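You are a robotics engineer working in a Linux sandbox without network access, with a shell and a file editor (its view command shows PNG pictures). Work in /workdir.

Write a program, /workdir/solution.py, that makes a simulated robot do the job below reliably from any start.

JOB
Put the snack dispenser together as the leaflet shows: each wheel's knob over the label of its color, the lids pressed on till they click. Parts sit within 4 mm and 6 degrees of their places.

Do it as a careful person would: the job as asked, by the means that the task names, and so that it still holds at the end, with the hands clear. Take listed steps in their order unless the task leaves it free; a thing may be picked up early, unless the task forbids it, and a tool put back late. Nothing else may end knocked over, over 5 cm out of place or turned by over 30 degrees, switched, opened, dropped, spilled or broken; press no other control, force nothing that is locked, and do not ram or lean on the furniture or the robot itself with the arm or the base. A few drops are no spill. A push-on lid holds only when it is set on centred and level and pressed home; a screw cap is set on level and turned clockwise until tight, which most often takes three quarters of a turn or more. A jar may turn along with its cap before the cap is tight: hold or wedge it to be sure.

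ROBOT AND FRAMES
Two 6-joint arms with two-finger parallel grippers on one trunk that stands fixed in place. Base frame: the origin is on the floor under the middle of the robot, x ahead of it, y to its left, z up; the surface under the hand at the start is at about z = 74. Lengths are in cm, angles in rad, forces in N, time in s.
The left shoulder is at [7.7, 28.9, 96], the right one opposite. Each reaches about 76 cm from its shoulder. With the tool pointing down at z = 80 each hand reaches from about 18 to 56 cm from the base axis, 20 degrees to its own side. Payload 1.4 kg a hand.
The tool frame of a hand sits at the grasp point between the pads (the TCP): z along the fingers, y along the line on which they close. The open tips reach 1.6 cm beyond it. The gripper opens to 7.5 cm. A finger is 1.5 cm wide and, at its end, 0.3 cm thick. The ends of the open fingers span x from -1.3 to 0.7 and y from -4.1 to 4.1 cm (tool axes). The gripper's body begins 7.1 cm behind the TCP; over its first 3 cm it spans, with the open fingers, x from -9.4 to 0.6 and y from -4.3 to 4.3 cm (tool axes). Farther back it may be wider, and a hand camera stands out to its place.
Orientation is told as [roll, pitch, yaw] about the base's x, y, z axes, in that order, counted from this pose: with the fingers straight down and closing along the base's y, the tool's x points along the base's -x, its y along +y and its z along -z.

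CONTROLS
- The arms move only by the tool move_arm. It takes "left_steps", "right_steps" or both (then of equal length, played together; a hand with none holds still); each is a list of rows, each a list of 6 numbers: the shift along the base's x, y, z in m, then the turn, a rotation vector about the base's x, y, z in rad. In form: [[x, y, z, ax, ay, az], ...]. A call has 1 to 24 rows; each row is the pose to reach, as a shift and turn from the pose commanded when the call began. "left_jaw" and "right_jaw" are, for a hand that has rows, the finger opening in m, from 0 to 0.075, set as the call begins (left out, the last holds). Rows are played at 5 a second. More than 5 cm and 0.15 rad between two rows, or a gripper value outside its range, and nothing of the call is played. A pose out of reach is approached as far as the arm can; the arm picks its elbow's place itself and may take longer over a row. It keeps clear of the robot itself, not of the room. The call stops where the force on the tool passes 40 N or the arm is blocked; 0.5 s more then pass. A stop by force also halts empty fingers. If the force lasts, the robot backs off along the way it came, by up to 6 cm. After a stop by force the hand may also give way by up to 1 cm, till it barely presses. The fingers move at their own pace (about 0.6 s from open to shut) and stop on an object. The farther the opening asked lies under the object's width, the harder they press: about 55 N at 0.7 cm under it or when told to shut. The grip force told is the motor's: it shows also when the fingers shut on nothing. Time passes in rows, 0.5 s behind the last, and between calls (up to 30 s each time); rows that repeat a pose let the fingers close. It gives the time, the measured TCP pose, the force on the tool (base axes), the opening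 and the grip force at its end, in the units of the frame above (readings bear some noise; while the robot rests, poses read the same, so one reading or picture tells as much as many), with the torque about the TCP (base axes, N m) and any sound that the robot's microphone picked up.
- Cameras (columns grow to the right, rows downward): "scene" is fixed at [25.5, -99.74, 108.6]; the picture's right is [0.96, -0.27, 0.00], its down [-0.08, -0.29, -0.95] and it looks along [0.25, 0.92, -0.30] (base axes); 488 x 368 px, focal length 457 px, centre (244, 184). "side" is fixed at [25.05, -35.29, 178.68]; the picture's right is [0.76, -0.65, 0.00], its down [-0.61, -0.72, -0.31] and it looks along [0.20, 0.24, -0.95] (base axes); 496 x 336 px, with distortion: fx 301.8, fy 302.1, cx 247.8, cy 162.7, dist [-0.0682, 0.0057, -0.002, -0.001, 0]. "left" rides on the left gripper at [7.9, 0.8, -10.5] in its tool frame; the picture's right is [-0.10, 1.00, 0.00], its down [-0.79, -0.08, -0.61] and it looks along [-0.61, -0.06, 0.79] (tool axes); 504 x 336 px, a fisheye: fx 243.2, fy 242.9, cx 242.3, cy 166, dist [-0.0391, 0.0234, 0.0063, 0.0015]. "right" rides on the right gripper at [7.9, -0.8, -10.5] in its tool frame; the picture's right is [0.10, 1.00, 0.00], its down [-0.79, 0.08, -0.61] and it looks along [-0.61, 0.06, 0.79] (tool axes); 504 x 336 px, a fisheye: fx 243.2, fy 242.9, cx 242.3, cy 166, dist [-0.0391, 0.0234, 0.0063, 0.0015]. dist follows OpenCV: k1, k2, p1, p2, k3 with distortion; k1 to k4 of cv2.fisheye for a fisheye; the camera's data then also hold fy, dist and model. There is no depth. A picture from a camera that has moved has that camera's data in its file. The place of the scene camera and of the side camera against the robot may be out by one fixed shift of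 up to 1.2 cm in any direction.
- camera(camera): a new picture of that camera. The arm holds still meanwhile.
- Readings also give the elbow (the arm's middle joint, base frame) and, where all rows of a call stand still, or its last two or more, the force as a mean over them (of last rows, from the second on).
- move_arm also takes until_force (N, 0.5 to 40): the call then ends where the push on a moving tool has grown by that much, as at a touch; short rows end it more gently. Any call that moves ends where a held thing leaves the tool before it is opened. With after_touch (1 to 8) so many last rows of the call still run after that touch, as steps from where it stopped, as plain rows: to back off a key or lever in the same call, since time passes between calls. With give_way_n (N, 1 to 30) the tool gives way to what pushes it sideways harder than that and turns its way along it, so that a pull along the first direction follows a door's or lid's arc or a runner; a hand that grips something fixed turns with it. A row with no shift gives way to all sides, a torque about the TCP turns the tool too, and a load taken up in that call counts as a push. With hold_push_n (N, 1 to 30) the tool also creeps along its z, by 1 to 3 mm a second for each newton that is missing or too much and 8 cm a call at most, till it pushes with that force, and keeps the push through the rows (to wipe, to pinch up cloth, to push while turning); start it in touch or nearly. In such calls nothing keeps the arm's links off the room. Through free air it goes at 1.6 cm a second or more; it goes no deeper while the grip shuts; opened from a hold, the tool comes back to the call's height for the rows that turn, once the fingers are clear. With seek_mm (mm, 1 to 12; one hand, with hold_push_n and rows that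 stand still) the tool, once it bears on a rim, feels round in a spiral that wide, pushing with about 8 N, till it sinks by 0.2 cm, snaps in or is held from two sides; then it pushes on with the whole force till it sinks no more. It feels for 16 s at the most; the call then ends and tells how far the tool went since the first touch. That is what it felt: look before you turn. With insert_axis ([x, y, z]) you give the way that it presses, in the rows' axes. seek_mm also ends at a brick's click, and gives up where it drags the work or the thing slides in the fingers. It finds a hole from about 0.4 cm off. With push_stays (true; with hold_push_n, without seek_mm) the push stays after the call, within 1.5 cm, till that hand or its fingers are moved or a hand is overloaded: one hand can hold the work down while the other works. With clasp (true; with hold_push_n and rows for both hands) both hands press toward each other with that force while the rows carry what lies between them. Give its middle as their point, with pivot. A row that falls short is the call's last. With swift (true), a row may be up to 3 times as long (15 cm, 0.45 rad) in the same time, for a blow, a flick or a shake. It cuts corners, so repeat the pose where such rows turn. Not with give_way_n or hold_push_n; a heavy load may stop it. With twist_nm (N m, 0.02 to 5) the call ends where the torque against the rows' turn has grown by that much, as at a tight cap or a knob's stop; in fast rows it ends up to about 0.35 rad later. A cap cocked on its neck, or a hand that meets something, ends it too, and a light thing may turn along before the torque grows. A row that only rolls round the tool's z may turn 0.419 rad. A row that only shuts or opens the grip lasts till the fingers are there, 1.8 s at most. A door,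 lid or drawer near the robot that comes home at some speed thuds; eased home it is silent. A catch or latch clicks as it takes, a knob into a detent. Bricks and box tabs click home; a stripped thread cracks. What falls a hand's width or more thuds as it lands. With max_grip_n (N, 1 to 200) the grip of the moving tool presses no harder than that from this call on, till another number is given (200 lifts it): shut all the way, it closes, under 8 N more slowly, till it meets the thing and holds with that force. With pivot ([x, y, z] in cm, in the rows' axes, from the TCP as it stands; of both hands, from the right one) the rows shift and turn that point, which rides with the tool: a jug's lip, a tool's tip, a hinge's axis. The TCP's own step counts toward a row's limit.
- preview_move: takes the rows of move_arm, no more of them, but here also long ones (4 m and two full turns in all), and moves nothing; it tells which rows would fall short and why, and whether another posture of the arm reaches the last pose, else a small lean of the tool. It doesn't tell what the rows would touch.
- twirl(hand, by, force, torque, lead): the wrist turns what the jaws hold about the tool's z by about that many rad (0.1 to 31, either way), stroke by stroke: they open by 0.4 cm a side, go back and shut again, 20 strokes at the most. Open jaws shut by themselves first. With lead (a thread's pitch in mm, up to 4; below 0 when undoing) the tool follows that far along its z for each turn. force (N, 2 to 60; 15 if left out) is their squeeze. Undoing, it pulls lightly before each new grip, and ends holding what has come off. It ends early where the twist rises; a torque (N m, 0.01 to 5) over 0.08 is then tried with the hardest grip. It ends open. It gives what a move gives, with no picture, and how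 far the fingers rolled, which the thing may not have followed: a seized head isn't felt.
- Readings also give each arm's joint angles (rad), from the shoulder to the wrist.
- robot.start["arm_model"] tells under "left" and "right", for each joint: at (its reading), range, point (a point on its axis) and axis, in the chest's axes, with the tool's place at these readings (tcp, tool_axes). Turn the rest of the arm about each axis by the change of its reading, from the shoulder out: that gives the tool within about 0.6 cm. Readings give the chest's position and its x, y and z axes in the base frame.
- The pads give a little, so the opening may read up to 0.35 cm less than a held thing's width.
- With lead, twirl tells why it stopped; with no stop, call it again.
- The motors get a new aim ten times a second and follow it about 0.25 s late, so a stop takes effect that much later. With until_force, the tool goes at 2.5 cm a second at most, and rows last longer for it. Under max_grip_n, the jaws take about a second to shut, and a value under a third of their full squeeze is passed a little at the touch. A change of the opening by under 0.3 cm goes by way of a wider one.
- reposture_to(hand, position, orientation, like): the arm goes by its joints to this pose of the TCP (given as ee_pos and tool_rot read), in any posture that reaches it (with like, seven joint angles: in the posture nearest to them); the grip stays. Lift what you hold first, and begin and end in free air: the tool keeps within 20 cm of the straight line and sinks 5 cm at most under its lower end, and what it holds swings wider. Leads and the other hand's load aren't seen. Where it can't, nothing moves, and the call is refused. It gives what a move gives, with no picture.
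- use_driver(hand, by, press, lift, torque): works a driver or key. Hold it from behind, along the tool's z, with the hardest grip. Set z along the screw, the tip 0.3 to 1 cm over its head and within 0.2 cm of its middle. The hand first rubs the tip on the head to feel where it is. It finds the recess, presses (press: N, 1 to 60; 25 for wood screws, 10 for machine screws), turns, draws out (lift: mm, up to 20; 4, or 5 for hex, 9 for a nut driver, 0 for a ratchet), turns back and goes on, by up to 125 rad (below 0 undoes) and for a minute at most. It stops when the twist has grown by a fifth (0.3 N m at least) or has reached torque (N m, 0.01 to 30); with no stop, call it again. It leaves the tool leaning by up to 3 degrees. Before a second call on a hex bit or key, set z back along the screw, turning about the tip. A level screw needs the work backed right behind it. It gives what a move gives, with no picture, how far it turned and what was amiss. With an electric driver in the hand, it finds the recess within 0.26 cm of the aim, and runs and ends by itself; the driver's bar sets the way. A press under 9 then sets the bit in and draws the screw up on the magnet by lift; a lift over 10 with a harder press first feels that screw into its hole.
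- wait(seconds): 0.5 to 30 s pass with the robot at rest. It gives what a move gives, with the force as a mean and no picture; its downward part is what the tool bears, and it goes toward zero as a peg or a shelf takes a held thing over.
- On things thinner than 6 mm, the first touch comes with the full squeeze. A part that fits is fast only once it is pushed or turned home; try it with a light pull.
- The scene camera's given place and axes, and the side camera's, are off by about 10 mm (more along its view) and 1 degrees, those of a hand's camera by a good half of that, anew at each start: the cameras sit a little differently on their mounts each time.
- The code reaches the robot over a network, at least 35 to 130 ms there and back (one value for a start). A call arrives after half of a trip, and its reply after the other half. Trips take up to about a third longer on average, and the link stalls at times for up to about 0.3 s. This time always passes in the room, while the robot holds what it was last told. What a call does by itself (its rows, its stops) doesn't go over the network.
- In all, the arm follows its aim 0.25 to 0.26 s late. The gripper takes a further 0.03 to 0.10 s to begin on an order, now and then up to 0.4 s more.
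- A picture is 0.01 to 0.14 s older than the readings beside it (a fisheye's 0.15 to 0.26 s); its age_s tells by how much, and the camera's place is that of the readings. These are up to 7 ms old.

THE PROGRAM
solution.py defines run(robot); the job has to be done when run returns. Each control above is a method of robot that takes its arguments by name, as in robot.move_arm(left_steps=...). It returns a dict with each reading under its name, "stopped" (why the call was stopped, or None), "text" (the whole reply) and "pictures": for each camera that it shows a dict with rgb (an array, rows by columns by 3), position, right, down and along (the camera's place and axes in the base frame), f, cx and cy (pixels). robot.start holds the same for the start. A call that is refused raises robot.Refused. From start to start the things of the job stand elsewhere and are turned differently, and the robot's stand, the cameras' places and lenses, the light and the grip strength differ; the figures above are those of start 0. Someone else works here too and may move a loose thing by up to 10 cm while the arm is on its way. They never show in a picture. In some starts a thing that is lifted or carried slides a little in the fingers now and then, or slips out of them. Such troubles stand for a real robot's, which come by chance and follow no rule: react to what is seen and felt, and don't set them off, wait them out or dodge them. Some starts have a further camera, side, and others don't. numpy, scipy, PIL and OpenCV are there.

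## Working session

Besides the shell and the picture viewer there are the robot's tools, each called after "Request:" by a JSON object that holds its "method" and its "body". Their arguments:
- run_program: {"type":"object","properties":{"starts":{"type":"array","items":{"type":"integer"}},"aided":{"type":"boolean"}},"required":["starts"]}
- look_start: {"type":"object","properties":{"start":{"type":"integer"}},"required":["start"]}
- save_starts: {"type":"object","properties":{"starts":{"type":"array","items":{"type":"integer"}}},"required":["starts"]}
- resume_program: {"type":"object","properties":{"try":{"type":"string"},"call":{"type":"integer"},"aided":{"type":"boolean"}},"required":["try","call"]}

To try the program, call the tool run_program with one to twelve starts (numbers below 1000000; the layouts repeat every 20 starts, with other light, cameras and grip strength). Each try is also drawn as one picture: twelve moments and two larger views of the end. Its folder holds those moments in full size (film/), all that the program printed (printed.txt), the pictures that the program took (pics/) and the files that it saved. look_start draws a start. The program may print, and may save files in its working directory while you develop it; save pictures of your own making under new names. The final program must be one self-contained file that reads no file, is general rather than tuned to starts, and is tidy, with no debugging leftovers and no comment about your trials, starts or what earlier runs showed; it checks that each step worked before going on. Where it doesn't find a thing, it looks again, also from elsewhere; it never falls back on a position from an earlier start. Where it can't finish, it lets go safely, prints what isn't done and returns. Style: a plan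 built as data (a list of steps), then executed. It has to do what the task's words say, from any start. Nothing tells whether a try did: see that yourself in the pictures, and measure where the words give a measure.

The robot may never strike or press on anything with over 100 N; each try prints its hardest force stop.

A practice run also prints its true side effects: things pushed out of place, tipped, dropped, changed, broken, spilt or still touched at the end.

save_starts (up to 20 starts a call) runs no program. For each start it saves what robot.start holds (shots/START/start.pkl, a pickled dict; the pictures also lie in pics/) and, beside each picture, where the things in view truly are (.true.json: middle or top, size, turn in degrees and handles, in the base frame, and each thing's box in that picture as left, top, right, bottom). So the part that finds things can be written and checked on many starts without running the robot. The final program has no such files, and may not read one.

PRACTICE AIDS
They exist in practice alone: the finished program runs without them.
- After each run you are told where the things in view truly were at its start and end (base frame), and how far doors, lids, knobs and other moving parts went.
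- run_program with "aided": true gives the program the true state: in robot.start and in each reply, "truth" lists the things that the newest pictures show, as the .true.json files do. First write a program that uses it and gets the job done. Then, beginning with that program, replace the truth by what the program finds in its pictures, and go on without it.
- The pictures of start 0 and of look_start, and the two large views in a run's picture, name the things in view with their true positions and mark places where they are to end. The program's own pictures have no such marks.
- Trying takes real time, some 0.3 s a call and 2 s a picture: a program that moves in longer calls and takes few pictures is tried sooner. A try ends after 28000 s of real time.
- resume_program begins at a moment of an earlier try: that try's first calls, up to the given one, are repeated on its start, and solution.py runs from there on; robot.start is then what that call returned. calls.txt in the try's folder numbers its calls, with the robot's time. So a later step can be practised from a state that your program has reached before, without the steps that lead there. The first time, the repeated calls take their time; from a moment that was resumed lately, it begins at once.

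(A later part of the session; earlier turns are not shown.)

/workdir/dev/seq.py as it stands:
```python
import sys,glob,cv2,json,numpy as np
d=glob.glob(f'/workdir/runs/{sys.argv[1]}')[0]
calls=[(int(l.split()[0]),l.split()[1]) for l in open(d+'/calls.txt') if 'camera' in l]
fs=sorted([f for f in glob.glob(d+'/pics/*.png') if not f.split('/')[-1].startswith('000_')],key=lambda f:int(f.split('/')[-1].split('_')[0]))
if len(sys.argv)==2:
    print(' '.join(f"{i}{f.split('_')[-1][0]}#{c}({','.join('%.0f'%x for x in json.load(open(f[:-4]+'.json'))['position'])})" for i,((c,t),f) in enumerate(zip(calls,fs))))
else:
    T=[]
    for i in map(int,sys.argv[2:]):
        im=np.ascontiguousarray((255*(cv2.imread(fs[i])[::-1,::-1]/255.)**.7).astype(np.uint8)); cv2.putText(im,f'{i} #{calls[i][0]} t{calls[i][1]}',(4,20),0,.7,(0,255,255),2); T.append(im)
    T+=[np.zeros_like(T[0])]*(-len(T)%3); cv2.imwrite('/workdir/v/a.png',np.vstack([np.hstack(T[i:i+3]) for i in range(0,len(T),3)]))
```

View /workdir/runs/039_start237/film.png

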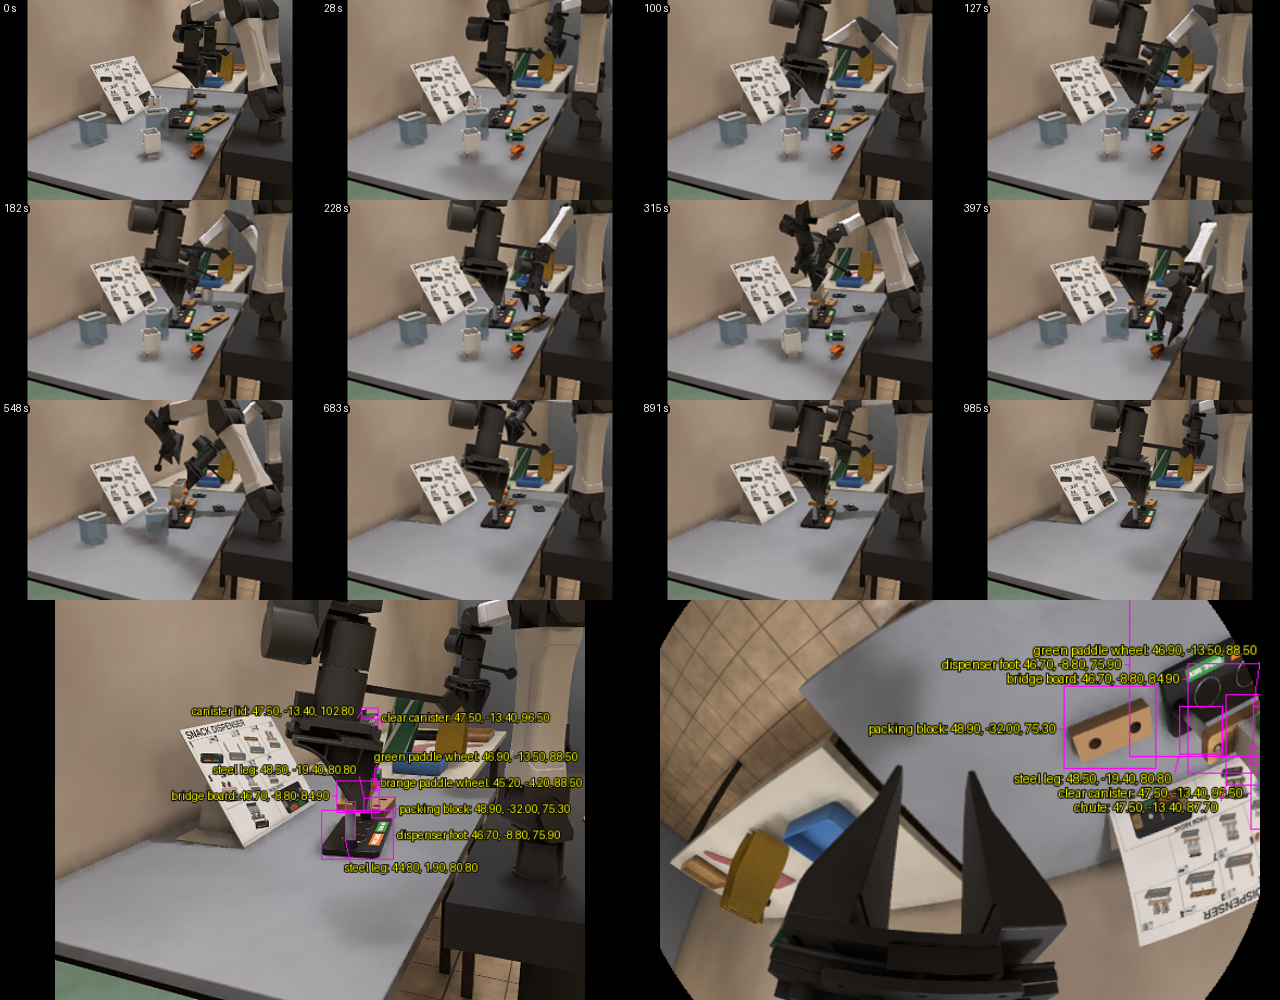

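```bash
cd /workdir/dev; python seq.py 039_start237 | tr ' ' '\n' | tail -n 75 | tr '\n' ' '; echo; python seq.py 039_start236 | tr ' ' '\n' | tail -n 75 | tr '\n' ' '; echo; cat src/6_move.py
```

```text
107l#444(46,1,103) 108r#446(44,-39,99) 109l#461(46,2,97) 110l#465(45,6,100) 111r#467(44,-39,99) 112l#472(54,40,88) 113l#475(56,39,86) 114l#478(58,38,84) 115l#484(58,38,87) 116l#489(33,-0,105) 117r#491(40,-38,111) 118l#494(32,0,100) 119r#496(40,-38,111) 120l#513(33,-1,101) 121l#517(30,-1,104) 122r#519(40,-38,111) 123r#524(39,-41,84) 124r#527(40,-43,82) 125r#530(41,-44,80) 126r#536(41,-43,83) 127r#541(36,-13,109) 128l#543(43,32,112) 129r#546(37,-14,108) 130l#548(43,32,112) 131r#560(37,-13,107) 132r#564(35,-15,110) 133l#566(43,32,112) 134r#570(23,-42,84) 135r#573(24,-41,82) 136r#576(24,-40,80) 137r#585(25,-40,83) 138r#590(38,-23,109) 139l#592(42,11,108) 140r#595(38,-21,110) 141l#597(42,11,108) 142r#613(38,-22,111) 143r#618(37,-22,113) 144l#620(49,12,109) 145r#636(38,-22,113) 146r#641(38,-22,114) 147l#643(42,11,109) 148r#659(37,-22,114) 149r#664(36,-23,115) 150l#666(42,11,109) 151r#682(35,-23,115) 152r#689(32,-42,91) 153r#696(31,-45,91) 154l#699(18,43,109) 155l#702(28,20,110) 156l#705(36,17,108) 157l#708(36,40,107) 158l#711(31,50,108) 159l#714(22,30,108) 160r#717(19,-43,109) 161r#720(28,-20,110) 162r#723(37,-40,108) 163r#726(32,-50,108) 164r#729(22,-31,108) 165r#733(31,-45,84) 166r#736(32,-43,82) 167r#739(32,-42,80) 168r#743(32,-42,83) 169r#748(38,-22,109) 170l#750(42,11,109) 171r#753(38,-23,108) 172l#755(42,11,109) 173r#766(39,-23,106) 174r#770(36,-25,110) 175l#772(42,11,109) 176l#777(19,43,109) 177l#780(46,22,98) 178l#783(46,22,98) 179r#786(19,-43,109) 180r#789(46,-37,106) 181r#792(46,-41,98) 
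151r#611(30,-50,108) 152r#614(21,-30,107) 153r#617(33,-3,107) 154r#620(33,-2,107) 155l#625(42,31,88) 156l#628(43,30,86) 157l#631(44,29,84) 158l#638(44,29,88) 159l#643(28,11,104) 160r#645(48,-25,101) 161l#648(27,13,103) 162r#650(48,-25,101) 163l#667(28,11,102) 164l#671(25,12,106) 165r#673(48,-25,101) 166l#679(25,3,85) 167l#682(26,1,82) 168l#685(26,-1,80) 169l#689(26,-1,84) 170l#694(36,7,110) 171r#696(44,-24,109) 172l#699(36,7,109) 173r#701(44,-24,109) 174l#710(37,7,108) 175l#714(34,8,111) 176r#716(44,-24,109) 177r#720(25,-53,84) 178r#723(26,-52,82) 179r#726(27,-51,80) 180r#731(27,-51,83) 181r#736(30,-4,110) 182l#738(44,36,111) 183r#741(30,-3,109) 184l#743(44,36,111) 185r#759(30,-3,107) 186r#764(30,-4,108) 187l#766(44,35,111) 188r#782(30,-3,108) 189r#787(30,-3,108) 190l#789(44,35,111) 191r#803(30,-2,106) 192r#808(30,-2,108) 193l#810(44,35,111) 194r#825(30,-2,106) 195r#831(30,-15,83) 196r#840(27,-15,82) 197l#843(19,45,109) 198l#846(25,20,115) 199l#849(36,17,107) 200l#852(37,40,107) 201l#855(32,50,108) 202l#858(22,31,107) 203r#861(18,-43,110) 204r#864(28,-20,110) 205r#867(36,-17,107) 206r#870(36,-39,108) 207r#873(30,-50,108) 208r#876(22,-30,108) 209r#880(30,-19,84) 210r#883(31,-18,82) 211r#886(32,-18,80) 212r#894(33,-18,83) 213r#899(33,-6,110) 214l#901(44,35,111) 215r#904(33,-6,108) 216l#906(44,35,111) 217r#916(33,-6,107) 218r#920(31,-8,110) 219l#922(44,35,111) 220l#927(19,45,109) 221l#930(53,25,97) 222l#933(53,25,97) 223r#936(18,-43,109) 224r#939(41,-34,100) 225r#942(41,-34,100) 


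# -------------------------------------------------------------------- motion

def line(T, step, shift, turn):
    """Poses from T along a twist, no farther apart than the shift and the turn."""
    count = 1 + int(max(norm(step[:3]) / shift, norm(step[3:]) / turn))
    return [twist(T, step * (k + 1) / count) for k in range(count)]


class Mover:
    """Moves the arms to true poses and keeps the world model up to date."""

    def __init__(self, robot):
        self.robot, self.reply = robot, robot.start
        self.world = World(robot.start)
        self.planner = Planner(self.world)
        self.aims = {hand: self.reading(hand) for hand in SIDE}
        self.sounds = []

    def reading(self, hand):
        return read_pose(self.reply, hand)

    def play(self, hand, aims, jaw=None, **options):
        """Plays poses as the arm reads them. Tells whether all were played."""
        if jaw is not None:
            options[hand + '_jaw'] = jaw / 100
        aims = [T for before, aim in zip([self.aims[hand], *aims], aims)
                for T in line(before, gap(aim, before), 4.8, 0.145)]
        for first in range(0, len(aims), 24):
            part = aims[first:first + 24]
            options[hand + '_steps'] = [(gap(T, self.aims[hand]) * [0.01, 0.01, 0.01, 1, 1, 1]).tolist() for T in part]
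            try:
                self.reply = self.robot.move_arm(**options)
            except self.robot.Refused as refusal:
                raise Trouble('a move was refused: %s' % refusal)
            self.world.read(self.reply)
            self.sounds += [text for text in self.reply['text'].splitlines() if text.startswith('heard')]
            cut_short = self.reply['stopped'] or 'out of reach' in self.reply['text']
            self.aims[hand] = self.reading(hand) if cut_short else part[-1]
            if cut_short:
                if 'left the tool' in self.reply['text']:
                    self.lose(hand)
                return False
        return True

    def lose(self, hand):
        """Notes that the load is gone, and lifts the hand off where it may have landed."""
        thing = self.world.held(hand)
        if thing:
            above = shifted(self.world.tool(hand), LIFT * UP)
            roomy = self.planner.gap_at(hand, above) > 0
            self.world.forget(thing)
            if roomy:
                self.slide(hand, above)
            raise Trouble('the %s is no longer in the hand' % NAMES[thing.kind])

    def reaches(self, hand, T):
        q = self.world.joints(hand, T)
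        return ((q > JOINT_LOW) & (q < JOINT_HIGH)).all()

    def joints_for(self, hand, T):
        if not self.reaches(hand, T):
            raise Trouble('a place is out of the %s arm\'s reach' % hand)
        return self.world.joints(hand, T)

    def aim_for(self, hand, T):
        return forward(hand, self.joints_for(hand, T))

    def travel(self, hand, T, jaw=None):
        """Goes to T by a free way, and sets the fingers on the way where they have room."""
        for _ in range(3):
            start, goal = inverse(hand, self.reading(hand)), self.joints_for(hand, T)
            openings = [self.world.widths[hand]] + [jaw] * (jaw is not None)
            self.aims[hand] = self.reading(hand) if self.hang(hand) > 0.4 else self.aims[hand]
            rows = self.planner.route(hand, start, goal, max(openings))
            room = np.min([self.planner.room(hand, opening, 2.0)(np.r_[[start], rows[:-1]]) for opening in openings], 0)
            split = np.argmax(room.clip(max=2)) if np.ptp(openings) > 0.3 else 0
            aims = forward(hand, rows)
            if self.play(hand, aims[:split]) and self.play(hand, aims[split:], jaw):
                return
            if 'force' in str(self.reply['stopped']):
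                break
        raise Trouble('the %s arm was stopped on its way' % hand)

    def hang(self, hand):
        return norm(gap(self.aims[hand], self.reading(hand))[:3])

    def shift(self, hand, step, pace=1.0, **options):
        """Moves the aim by a twist, in a straight line."""
        return self.play(hand, line(self.aims[hand], step, pace, 0.08), **options)

    def slide(self, hand, T, pace=1.0, **options):
        """Goes straight to T, making up for how far the arm now hangs off its aim."""
        return self.shift(hand, gap(self.aim_for(hand, T), self.reading(hand)), pace, **options)

    def back_off(self, hand):
        """Draws the hand back, less far where the arm's reach ends."""
        ends = [way_out(self.world.tool(hand), share * BACK_OFF) for share in (1, 0.8, 0.6)]
        self.slide(hand, next((T for T in ends if self.reaches(hand, T)), ends[-1]), 0.7)

    def settle(self, hand, T, point=(0, 0, 0), upright=1.0):
        """Corrects the aim till the tool rests at T; `point` is where, in the tool's frame, that matters most."""
        for gain in (0.7, 0.6, 0.5, 0.5, 0.4):
            tool = self.world.tool(hand)
            error = (place(T, [point]) - place(tool, [point]))[0] * [1, 1, upright]
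            if norm(error) < 0.09 and norm(gap(T, tool)[3:]) < 0.7 * DEG:
                return
            self.shift(hand, gain * gap(self.aim_for(hand, T), self.reading(hand)) * [1, 1, upright, 1, 1, 1])

    def creep(self, hand, poses, point):
        """Goes down through near poses, making up part of the lag at each, till the point is held up."""
        for before, T in zip(poses, poses[1:]):
            last = self.aim_for(hand, before)
            self.shift(hand, gap(self.aim_for(hand, T), last) + 0.6 * gap(last, self.reading(hand)), 0.3)
            if (place(self.world.tool(hand), [point]) - place(T, [point]))[0, 2] > 0.65:
                return

    def jaw(self, hand, opening, **options):
        self.play(hand, [self.aims[hand]] * 4, opening, **options)
        return self.reply[hand + '_width']

    def picture(self, hand):
        self.play(hand, [self.aims[hand]])
        return View(self.robot.camera(camera=hand)['pictures'][hand])
```

```bash
cd /workdir/dev; python seq.py 039_start237 137 138 139 140 142 143 144 145 148 151 152 171 172 173 175; cp ../v/a.png ../v/b.png; python seq.py 039_start236 180 181 182 183 185 187 188 191 194 195 212 215 216 217 219
```

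```text
(no output)
```

View /workdir/v/b.png

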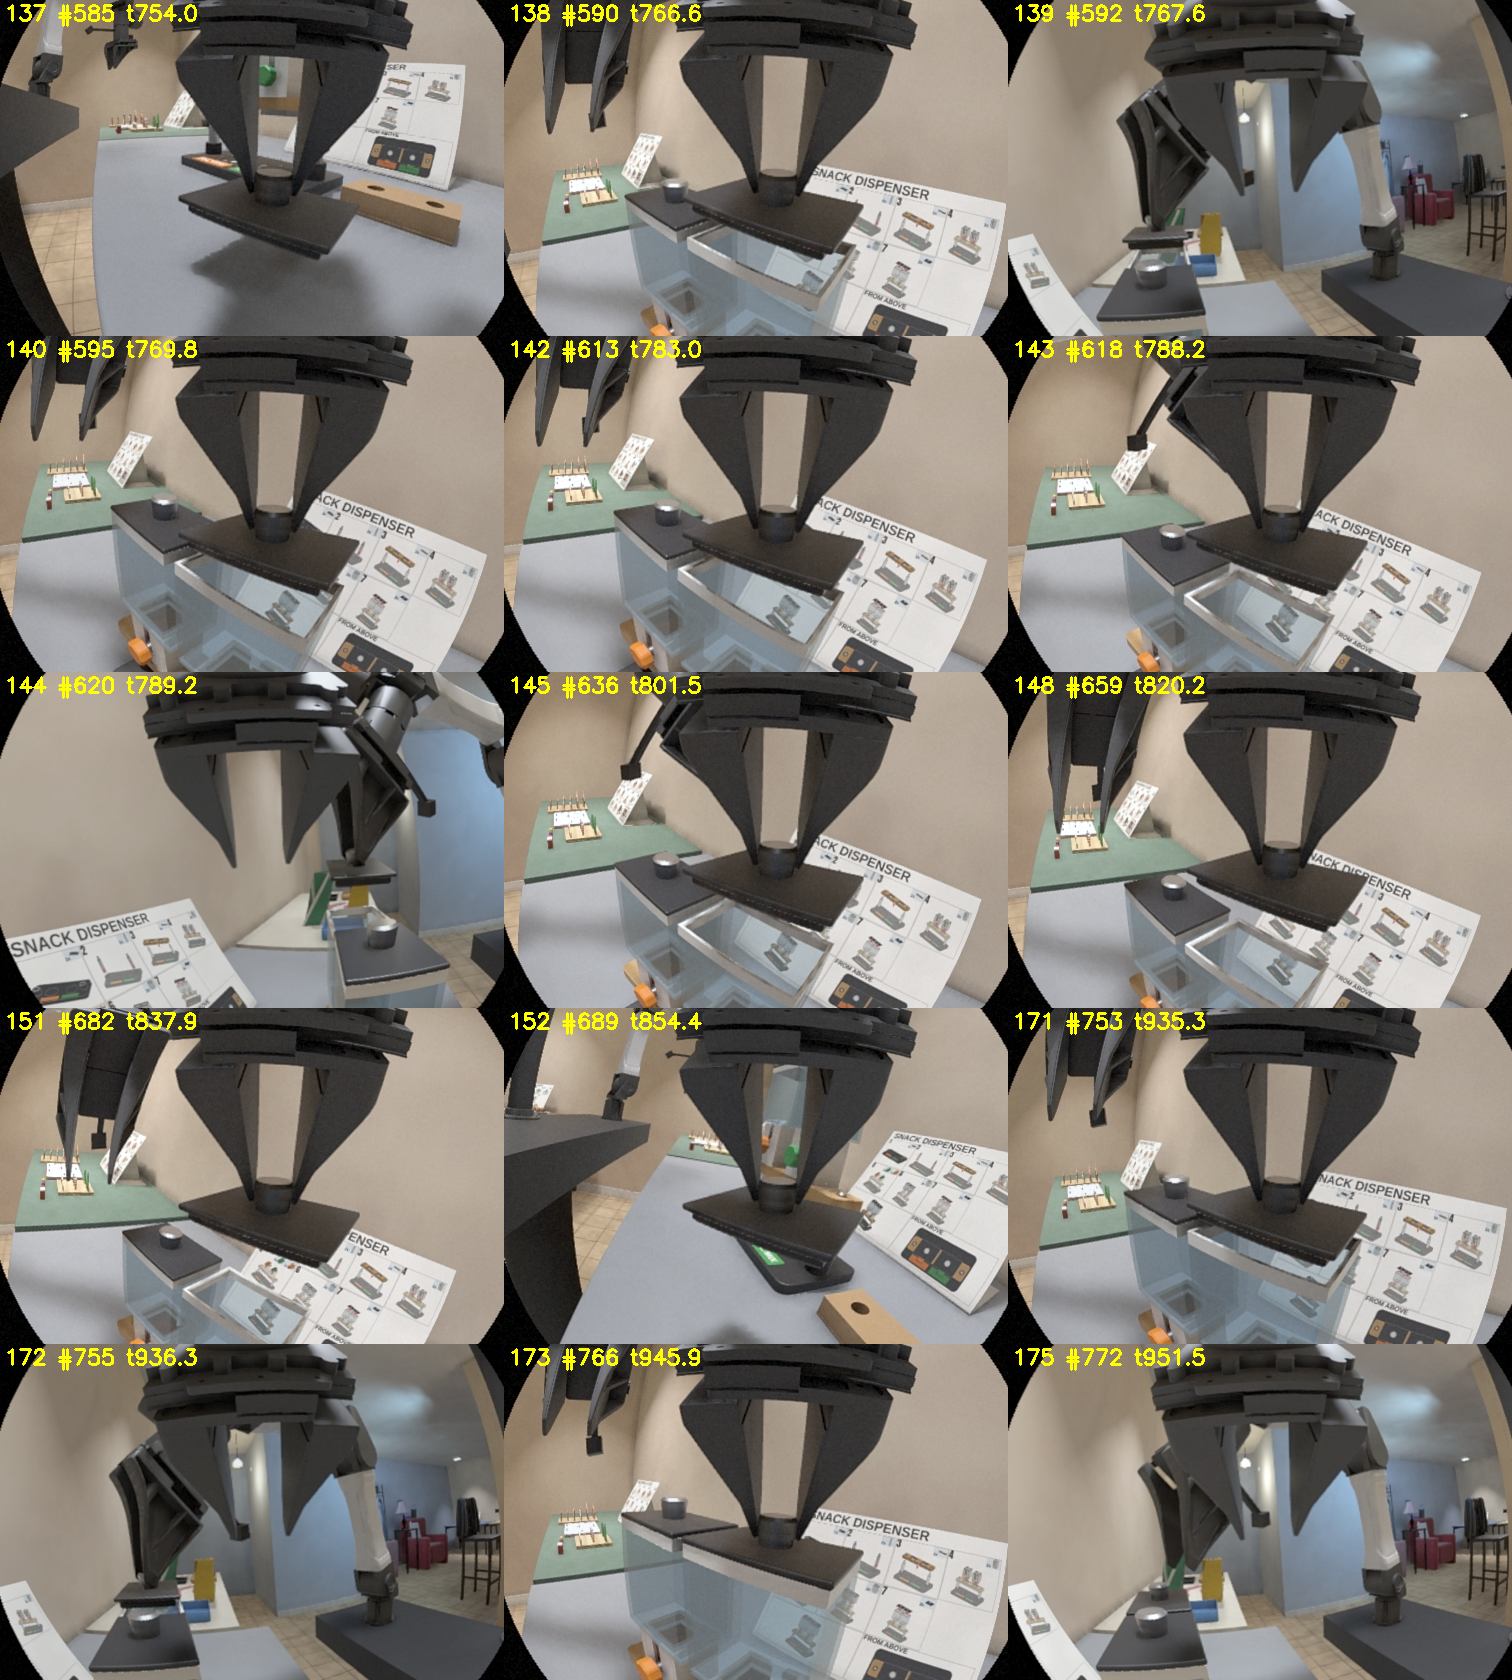

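View /workdir/v/a.png

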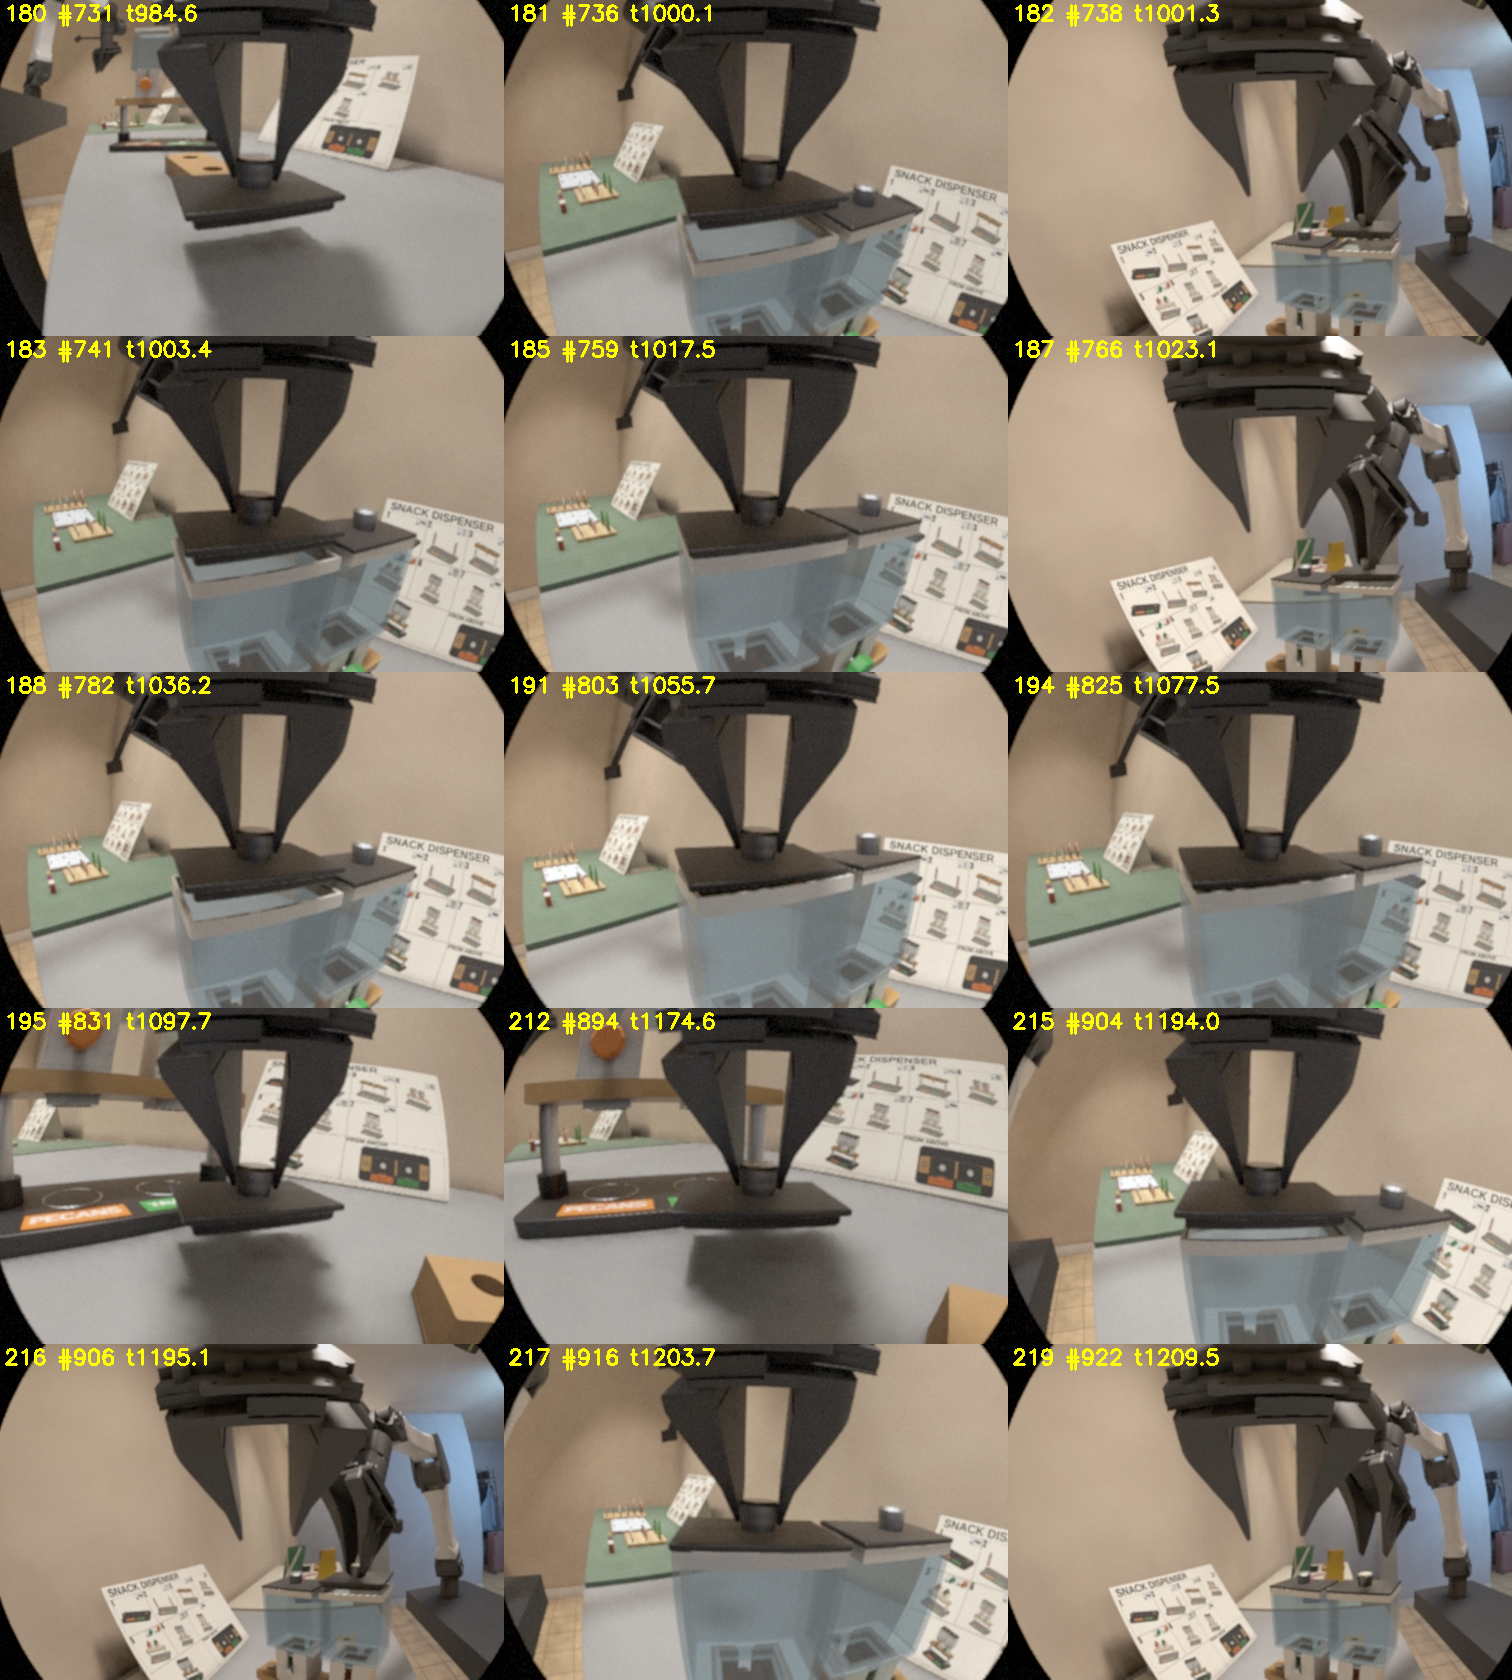

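```bash
cd /workdir/dev; cat rp.py; diff /tmp/src_bak8/4_world.py src/4_world.py; diff /tmp/src_bak8/8_job.py src/8_job.py; sed -n 1,135p src/5_plan.py
```

```text
exec(open('/workdir/dev/lib.py').read())
import json,re
class Stub:
    class Refused(Exception): pass
def recorded(run):
    """camera call number -> (hand, file stem)"""
    d=glob.glob(f'/workdir/runs/{run}')[0]
    calls=[int(l.split()[0]) for l in open(d+'/calls.txt') if l.split()[-1]=='camera' or ' camera' in l]
    fs=sorted([f for f in glob.glob(d+'/pics/*.png') if not f.split('/')[-1].startswith('000_')],key=lambda f:int(f.split('/')[-1].split('_')[0]))
    assert len(fs)==len(calls),(len(fs),len(calls))
    return list(zip(calls,fs))
def pic(f):
    p=json.load(open(f[:-4]+'.json')); p['rgb']=cv2.imread(f)[:,:,::-1].copy(); return p
class Replay(Builder):
    def __init__(s,run):
        r=Stub(); r.start=pickle.load(open(f'/workdir/shots/{run.split("start")[1]}/start.pkl','rb')); super().__init__(r); s.rec=recorded(run)
        s.mount={h:inv(read_pose(r.start,h))@camera_pose(r.start['pictures'][h]) for h in SIDE}; s.queue=[]
    def load(s,after,n):
        out=[]; W=s.world
        for c,f in [x for x in s.rec if x[0]>after][:n]:
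            h='left' if 'left' in f.split('/')[-1] else 'right'; p=pic(f); r={}
            for hand,T in ((h,camera_pose(p)@inv(s.mount[h])),(OTHER[h],forward(OTHER[h],W.joints(OTHER[h],mirrored(OTHER[h],*PARKED))))):
                r[hand+'_ee_pos']=T[:3,3]; r[hand+'_tool_rot']=Rotation.from_matrix(T[:3,:3]@DOWN).as_euler('xyz'); r[hand+'_width']=3.0
            s.reply=r; W.read(r); v=View(p); W.see_fingers(h,v); out.append(Shot(h,v,r))
        return out
    def shots(s,*a):
        if not s.queue: raise Trouble('no more shots')
        s.last=s.load(*s.queue.pop(0)); return s.last
def pt(W,t):
    T=W.where(t); return f'{t.kind[:3]}({T[0,3]:.1f},{T[1,3]:.1f},{T[2,3]:.1f} '+(f'{yaw_of(T)/DEG:.0f}' if T[2,2]>.98 else f'z{T[:3,2].round(2)}')+f'{"" if t.side is None else " s%d"%t.side})'
def overlay(W,shots,only=None,n=2,z=2,crop=None,out='/workdir/v/a.png'):
    ims=[]
    for sh in Finder(W,shots).replay(W,shots):
        if crop is None: ims.append(draw(sh.view,W,z,only))
        else:
            im=draw(sh.view,W,z,only)[::-1,::-1]; c=sh.view.pixels(np.array(crop[:3],float))*z; r=crop[3]*z
            if not sh.view.inside(c/z): continue
            ims.append(cv2.getRectSubPix(np.ascontiguousarray(im),(2*r,2*r),tuple(map(float,c)))[::-1,::-1])
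    cv2.imwrite(out,tile(ims,n))
62a63,64
> Slip = namedtuple('Slip', 'spread sunk')
> Match = namedtuple('Match', 'margin fit slip')
213a216,221
>     def slips(self, thing, doubted):
>         """How a thing may have moved unseen: a little and, if it is doubted or held, a lot."""
>         spread = self.IN_HAND if thing.grasp else self.SEATED if thing.parent else self.NUDGED
>         slides = [Slip(0.3 * spread, sunk) for sunk in (0.8, 1.6, 2.4) if thing.grasp]
>         return [Slip(0.3 * spread, 0)] + [Slip(10 * spread, 0)] * (doubted or bool(slides)) + slides
> 
215c223
<         """Fits one thing and updates the state. A slip is a spread by which it may have moved unseen."""
---
>         """Fits one thing and updates the state. The first slip holds unless it fails or another fits much better."""
220,230c228,244
<         fit = None
<         for slip in slips:
<             loose = known + axes @ slip @ axes.T
<             fit = view.fit(thing.shape, T, loose, hiders)
<             if fit is None or fit.count < 10:
<                 return None
<             if margin(thing, fit) > 0:
<                 if likelihood(loose, fit) > likelihood(known, fit) + 3:
<                     self.loosen(thing, slip)
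<                 self.update(A, fit.info, fit.pull)
<                 break
---
> 
>         def attempt(slip):
>             fit = view.fit(thing.shape, shifted(T, -slip.sunk * UP), known + axes @ slip.spread @ axes.T, hiders)
>             return Match(margin(thing, fit), fit, slip) if fit and fit.count >= 10 else Match(-np.inf, None, slip)
> 
>         best = attempt(slips[0])
>         if best.fit and best.margin <= 0.2 * bool(thing.grasp):
>             needed = best.margin + 0.9 / np.sqrt(best.fit.count) if best.margin > 0 else 0
>             better = [other for other in map(attempt, slips[1:]) if other.margin > needed]
>             best = max(better, key=attrgetter('margin'), default=best)
>         fit, (spread, sunk) = best.fit, best.slip
>         if best.margin > 0:
>             if sunk:
>                 thing.T = inv(self.where(thing.parent)) @ shifted(T, -sunk * UP)
>             if sunk or likelihood(known + axes @ spread @ axes.T, fit) > likelihood(known, fit) + 3:
>                 self.loosen(thing, spread)
>             self.update(A, fit.info, fit.pull)
75,76c75
<             slip = world.IN_HAND if thing.grasp else world.SEATED if thing.parent else world.NUDGED
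<             fit = world.see(hand, view, thing, [0.3 * slip] + [10 * slip] * (thing in doubted or bool(thing.grasp)))
---
>             fit = world.see(hand, view, thing, world.slips(thing, thing in doubted))
217a217
>         """Grips a thing and raises it, farther if it slides in the fingers."""
219,220c219,224
<         self.slide(hand, shifted(self.world.tool(hand), LIFT * UP), 0.6)
<         self.check_hold(hand, self.look(hand))
---
>         height = self.world.where(thing)[2, 3] + LIFT
>         for _ in range(2):
>             lacking = height - self.world.where(thing)[2, 3]
>             if lacking > 1:
>                 self.slide(hand, shifted(self.world.tool(hand), lacking * UP), 0.6)
>                 self.check_hold(hand, self.look(hand))


# -------------------------------------------------------------------- grasps

Grasp = namedtuple('Grasp', 'T width opening cost')


class Obstacles:
    """Boxes, from (boxes, pose) pairs."""

    def __init__(self, bodies):
        self.boxes = [(T[:3, :3], T[:3, :3] @ box.mean(1) + T[:3, 3], (box[:, 1] - box[:, 0]) / 2)
                      for boxes, T in bodies for box in np.asarray(boxes, float)]

    def clearance(self, centres, radii, most=4.0):
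        """The least gap, up to `most`, for each set of balls."""
        gaps = np.full(centres.shape[:2], float(most))
        radii = np.broadcast_to(radii, gaps.shape)
        x, y, z = np.ascontiguousarray(centres.transpose(2, 0, 1))
        for R, middle, half in self.boxes:
            reach = abs(R) @ half + most
            near = np.nonzero((z - radii < middle[2] + reach[2]) & (abs(x - middle[0]) - radii < reach[0])
                              & (abs(y - middle[1]) - radii < reach[1]))
            out = abs((centres[near] - middle) @ R) - half
            distance = norm(np.maximum(out, 0)) + np.minimum(out.max(-1), 0)
            gaps[near] = np.minimum(gaps[near], distance - radii[near])
        return gaps.min(1)


def way_out(T, distance):
    """Tool poses drawn back from a grasp, a little steeper than along the fingers."""
    return shifted(T, distance * unit(0.3 * UP - T[..., :3, 2]))


def grasp(point, heading, tilt, width, floor=0.0, cost=0.0, margin=1.6, roll=0):
    """The tool's pose on a part, drawn back until the open fingertips are above `floor`."""
    opening = min(7.5, width + margin)
    T = pose(ry(roll * DEG)) @ tool_pose(point, heading * DEG, tilt * DEG)
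    tips = place(T, list(product((-0.7, 0.7), both(opening / 2 + 0.3), (1.6,))))
    T = shifted(T, T[:3, 2] * max(0, floor - tips[:, 2].min()) / T[2, 2])
    return Grasp(T, width, opening, cost + ((tilt - 15) / 45) ** 2 + (roll / 30) ** 2)


def clear_of(kind, grasps):
    """The grasps in which the open hand keeps off the part itself."""
    part = Obstacles([(SHAPES[kind].boxes, pose())])

    def clearance(g):
        balls = hand_balls(round(g.opening, 1))
        tools = np.array([way_out(g.T, distance) for distance in (0, 1.2, 2.5)])
        return part.clearance(place(tools, balls[:, :3]), balls[:, 3]).min()
    return [g for g in grasps if clearance(g) > 0.1]


def fallen_grasps(kind, rest, points, width, cost, tilts=range(-15, 61, 15), margin=1.6):
    """From above, across a part that lies in one of its rests. The points are given as it lies."""
    grasps = [grasp(point, heading, tilt, width, 0.35, cost + k / 2, margin)
              for (k, point), heading, tilt in product(enumerate(points), (0, 180), tilts)]
    return clear_of(kind, [g._replace(T=inv(RESTS[kind][rest]) @ g.T) for g in grasps])


def wheel_grasps(kind, paddles, span):
    """By the knob; or, only to bring it nearer, across the paddles or by one of them."""
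    floor = 0.3 - RESTS[kind][0][2, 3]
    knob, others = [], []
    for heading, tilt in product((-90, 90), (-30, -20, -10, 0, 15, 30, 37, 44)):
        ahead = tool_pose((0, 0, 0), heading * DEG, tilt * DEG)[:3, 2]
        point = (0, -3.35 if heading > 0 else -3.15, 0) - 0.8 * ahead
        knob += [grasp(point, heading, tilt, 2.5, floor, 0, 1.2, roll) for roll in (-25, -12, 0, 12, 25)]
    for heading, tilt in product((-90, 90), (0, 15, 30, 45)):
        ahead = tool_pose((0, 0, 0), heading * DEG, tilt * DEG)[:3, 2]
        others.append(grasp((0, 0.9, 0.3), heading, tilt, span, floor, 3))
        others += [grasp((0, 0.9, 1.15) - 1.6 * ahead, heading, tilt, 0.2, floor, 4, 1.2, roll)
                   for roll in both(180 / paddles)]
    return clear_of(kind, knob) + others


def canister_grasps():
    """Across the canister or by one of its end walls; if it lies, also by the spout."""
    across = [grasp(rz(heading * DEG) @ [-2.0 * np.sign(tilt) * (abs(tilt) > 50), 0, 9], heading, tilt, 5.86)
              for heading in (0, 180) for tilt in range(-70, 81, 10)]
    wall = [grasp(rz(heading * DEG) @ [0.5 * (tilt > 50), side * 4.07, 10.4 + 0.5 * (tilt > 50)],
                  heading, tilt, 0.3, cost=2, margin=2)
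            for heading, tilt, side in product((90, 270), (0, 15, 30, 45, 55, 62, 69), (-1, 1))]
    mouth = [grasp(rz(heading * DEG) @ [1.2, side * 4.07, 11.1], heading, tilt, 0.3, cost=2, margin=2)
             for heading, tilt, side in product((90, 270), (-25, -35, -45, -55), (-1, 1))]
    return (clear_of('canister', across + wall + mouth) + fallen_grasps('canister', 1, [(1, 0, 7), (-2, 0, 7)], 5.84, 2)
            + fallen_grasps('canister', 2, [(-6.3, 0, 4.4), (-6.7, 0, 4.4)], 4.9, 6, (40, 50, 60)))


def leg_grasps():
    standing = [grasp((0, 0, 7), heading, tilt, 2.0, margin=2) for heading, tilt in product(AROUND, range(10, 51, 10))]
    points = [(x, 0, 1.2) for x in (1.3, -0.2, 2.8, -1.7, -3.2)]
    return standing + fallen_grasps('leg', 1, points, 2.0, 1) + fallen_grasps('leg', 1, points, 2.0, 6, margin=0.8)


def chute_grasps():
    standing = [grasp((0, 0, 7.2), heading, tilt, 5.6 if heading % 180 else 5.2, cost=0 if heading % 180 else 0.5)
                for heading, tilt in product((0, 90, 180, 270), range(-60, 81, 10))]
    points = [(1.5, 0, 4), (-1, 0, 4)]
    lying = fallen_grasps('chute', 1, points, 5.2, 2) + fallen_grasps('chute', 2, points, 5.6, 2)
    return clear_of('chute', standing) + lying


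def bridge_grasps():
    """Across the middle; or, only to bring it clear, nearer an end or by a rail."""
    middle = [grasp((0, 0, 1.2), heading, tilt, 5.6, 0.3) for heading, tilt in product((0, 180), range(-20, 41, 10))]
    holds = [((x, 0, 1.2), 5.6) for x in (-8, -4, 4, 8)]
    holds += [((x, y, 1.2), 0.95) for x, y in product(both(CHUTE_X), both(2.33))]
    others = [grasp(point, heading, tilt, width, 0.3, 3 + abs(point[0]))
              for (point, width), heading, tilt in product(holds, (0, 180), (-15, 0, 15, 30))]
    return clear_of('bridge', middle) + others


AROUND = range(0, 360, 15)
GRASPS = {
    'foot': clear_of('foot', [grasp((x, 0, 3.3), heading, tilt, 3.1, 2.1)
                              for x, heading, tilt in product(both(SOCKET_X), AROUND, (0, 15, 30, 45))]),
    'leg': leg_grasps(),
    'bridge': bridge_grasps(),
    'chute': chute_grasps(),
    'canister': canister_grasps(),
    'lid': [grasp((0, 0, 2.4), heading, tilt, 2.1, 1.25) for heading, tilt in product(AROUND, (0, 10, 20, 30, 40))],
    'orange': wheel_grasps('orange', 4, 3.2),
    'green': wheel_grasps('green', 6, 4.2),
}
PUSHES = [grasp(0.9 * UP - 1.6 * tool_pose(UP, heading * DEG, tilt * DEG)[:3, 2], heading, tilt, 0, 0.5, margin=0.1)
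          for heading, tilt in product(AROUND[::2], (0, 20, 40, 60))]

# Where the parts go in the foot's frame, how deep they go into what, and the turns that look the same.
Seat = namedtuple('Seat', 'x y z depth into turns')
HALF_TURN = [pose(), pose(rz(np.pi))]
WHEEL_SEAT = Seat(CHUTE_X, -0.87, 14.5, 5.7, 'chute', [pose()])
SEATS = {'leg': Seat(SOCKET_X, 0, 1.6, 2.2, 'foot', [pose(rz(a * DEG)) for a in AROUND]),
         'bridge': Seat(0, 0, 10.1, 2.0, 'leg', HALF_TURN),
```

Request:
{"method": "save_starts", "body": {"starts": [236,237,239]}}

```text
shots/236: start.pkl, pics/000_scene.true.json, pics/000_right.true.json, pics/000_left.true.json, pics/000_side.true.json
shots/237: start.pkl, pics/000_scene.true.json, pics/000_right.true.json, pics/000_left.true.json, pics/000_side.true.json
shots/239: start.pkl, pics/000_scene.true.json, pics/000_right.true.json, pics/000_left.true.json, pics/000_side.true.json
```

```bash
cd /workdir/dev; cat lib.py | head -40; grep -n "ALT" -B8 -A8 log.py | head -70; sed -n 1,75p src/2_shapes.py
```

```text
import pickle,glob,time,sys,os
exec(''.join(open(f).read() for f in sorted(glob.glob('/workdir/dev/src/[1-9]*.py'))))
exec(open('/workdir/dev/tools.py').read())
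109-def run(robot):
110-    try: _run(Counted(robot))
111-    except Exception: say(traceback.format_exc()); print(traceback.format_exc()[-700:])
112-_see2=World.see
113-def see2(self,hand,view,t,slips):
114-    if t.grasp and len(slips)>2:
115-        cam=self.arms[hand].camera; view.T=self.where(cam); T,A=self.between(t,cam); known,axes,hid=A@self.P@A.T,A[:,t.span],self.hiders(t)
116-        fs=[view.fit(t.shape,shifted(T,-s.sunk*UP),known+axes@s.spread@axes.T,hid) for s in slips]
117:        if fs[0]: say('    ALT',t.kind,'own' if self.held(hand) is t else 'far',f'n{fs[0].count:.0f}',' '.join('%.2f'%margin(t,f) if f and f.count>=10 else '-9' for f in fs),'z'+'/'.join('%.1f'%(f.step[2]-s.sunk) if f else '-' for f,s in zip(fs,slips)))
118-    return _see2(self,hand,view,t,slips)
119-World.see=see2


# -------------------------------------------------------------------- shapes

class Shape:
    """Edges to look for, convex solids that hide edges, and boxes to keep clear of.

    An edge's `lit` points to the side of it that is usually the brighter one.
    """
    SPACING = 0.35

    def __init__(self):
        self.frame = np.eye(4)
        self.rows, self.solids = [], []

    def line(self, a, b, lit=(0, 0, 0), radius=0.0):
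        a, b = place(self.frame, [a, b])
        length = norm(b - a)
        n = max(1, int((length - 0.3) / self.SPACING))
        for t in 0.5 + (np.arange(n) - (n - 1) / 2) / n * max(length - 0.3, 0) / length:
            self.rows.append(np.r_[a + t * (b - a), (b - a) / length, self.frame[:3, :3] @ lit, radius])

    def arc(self, centre, r, lit=0, start=0.0, sweep=2 * np.pi):
        n = int(max(12 * sweep / (2 * np.pi), r * sweep / self.SPACING))
        R = self.frame[:3, :3]
        for angle in start + (np.arange(n) + 0.5) / n * sweep:
            u = np.array([np.cos(angle), np.sin(angle), 0])
            self.rows.append(np.r_[place(self.frame, [centre + r * u])[0], R @ np.cross(UP, u), R @ u * lit, 0])

    def rect(self, centre, hx, hy, lit=0, r=0.0):
        for k, (a, b) in enumerate([(hx, hy), (hy, hx)] * 2):
            R = rz(k * np.pi / 2)
            self.line(centre + R @ [a, r - b, 0], centre + R @ [a, b - r, 0], R[:, 0] * lit)
            if r:
                self.arc(centre + R @ [a - r, b - r, 0], r, lit, k * np.pi / 2, np.pi / 2)

    def posts(self, hx, hy, low, high):
        for x, y in product((-hx, hx), (-hy, hy)):
            self.line((x, y, low), (x, y, high))

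    def rod(self, x, r, low, high):
        for side in (-r, r):
            self.line((x, 0, low), (x, 0, high), radius=side)
        self.hull([(x + r * np.cos(a), r * np.sin(a), z) for a in np.arange(8) * np.pi / 4 for z in (low, high)])

    def hull(self, points):
        planes = ConvexHull(place(self.frame, points)).equations
        self.solids.append(planes[np.unique(planes.round(4), axis=0, return_index=True)[1]])

    def block(self, xs, ys, zs):
        self.hull(list(product(xs, ys, zs)))

    def slab(self, hx, hy, r, height):
        self.hull([(i * (hx - a), j * (hy - b), z) for i, j in product((-1, 1), repeat=2)
                   for a, b in ((0, 0.8 * r), (0.8 * r, 0)) for z in (0, height)])

    def finish(self, *boxes):
        """Each box is given by its lowest and highest x, y and z."""
        rows = np.array(self.rows)
        self.points, self.ways, self.lit, self.radius = rows[:, :3], rows[:, 3:6], rows[:, 6:9], rows[:, 9]
        most = max([len(planes) for planes in self.solids] + [1])
        self.planes = np.array([np.vstack([planes] + [planes[:1]] * (most - len(planes)))
                                for planes in self.solids]).reshape(-1, most, 4)
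        self.boxes = np.array(boxes, float).reshape(-1, 3, 2)
        self.skin = np.vstack([np.zeros((0, 3))] + [box_skin(box) for box in self.boxes])
        return self

    @cached_property
    def body(self):
        """Points spread evenly inside the boxes."""
        rng = np.random.default_rng(0)
        sizes = np.ptp(self.boxes, axis=2)
        shares = np.maximum(sizes, 1).prod(1)
        k = rng.choice(len(shares), 80, p=shares / shares.sum())
        return self.boxes[k].mean(2) + rng.uniform(-0.45, 0.45, (80, 3)) * sizes[k]
```

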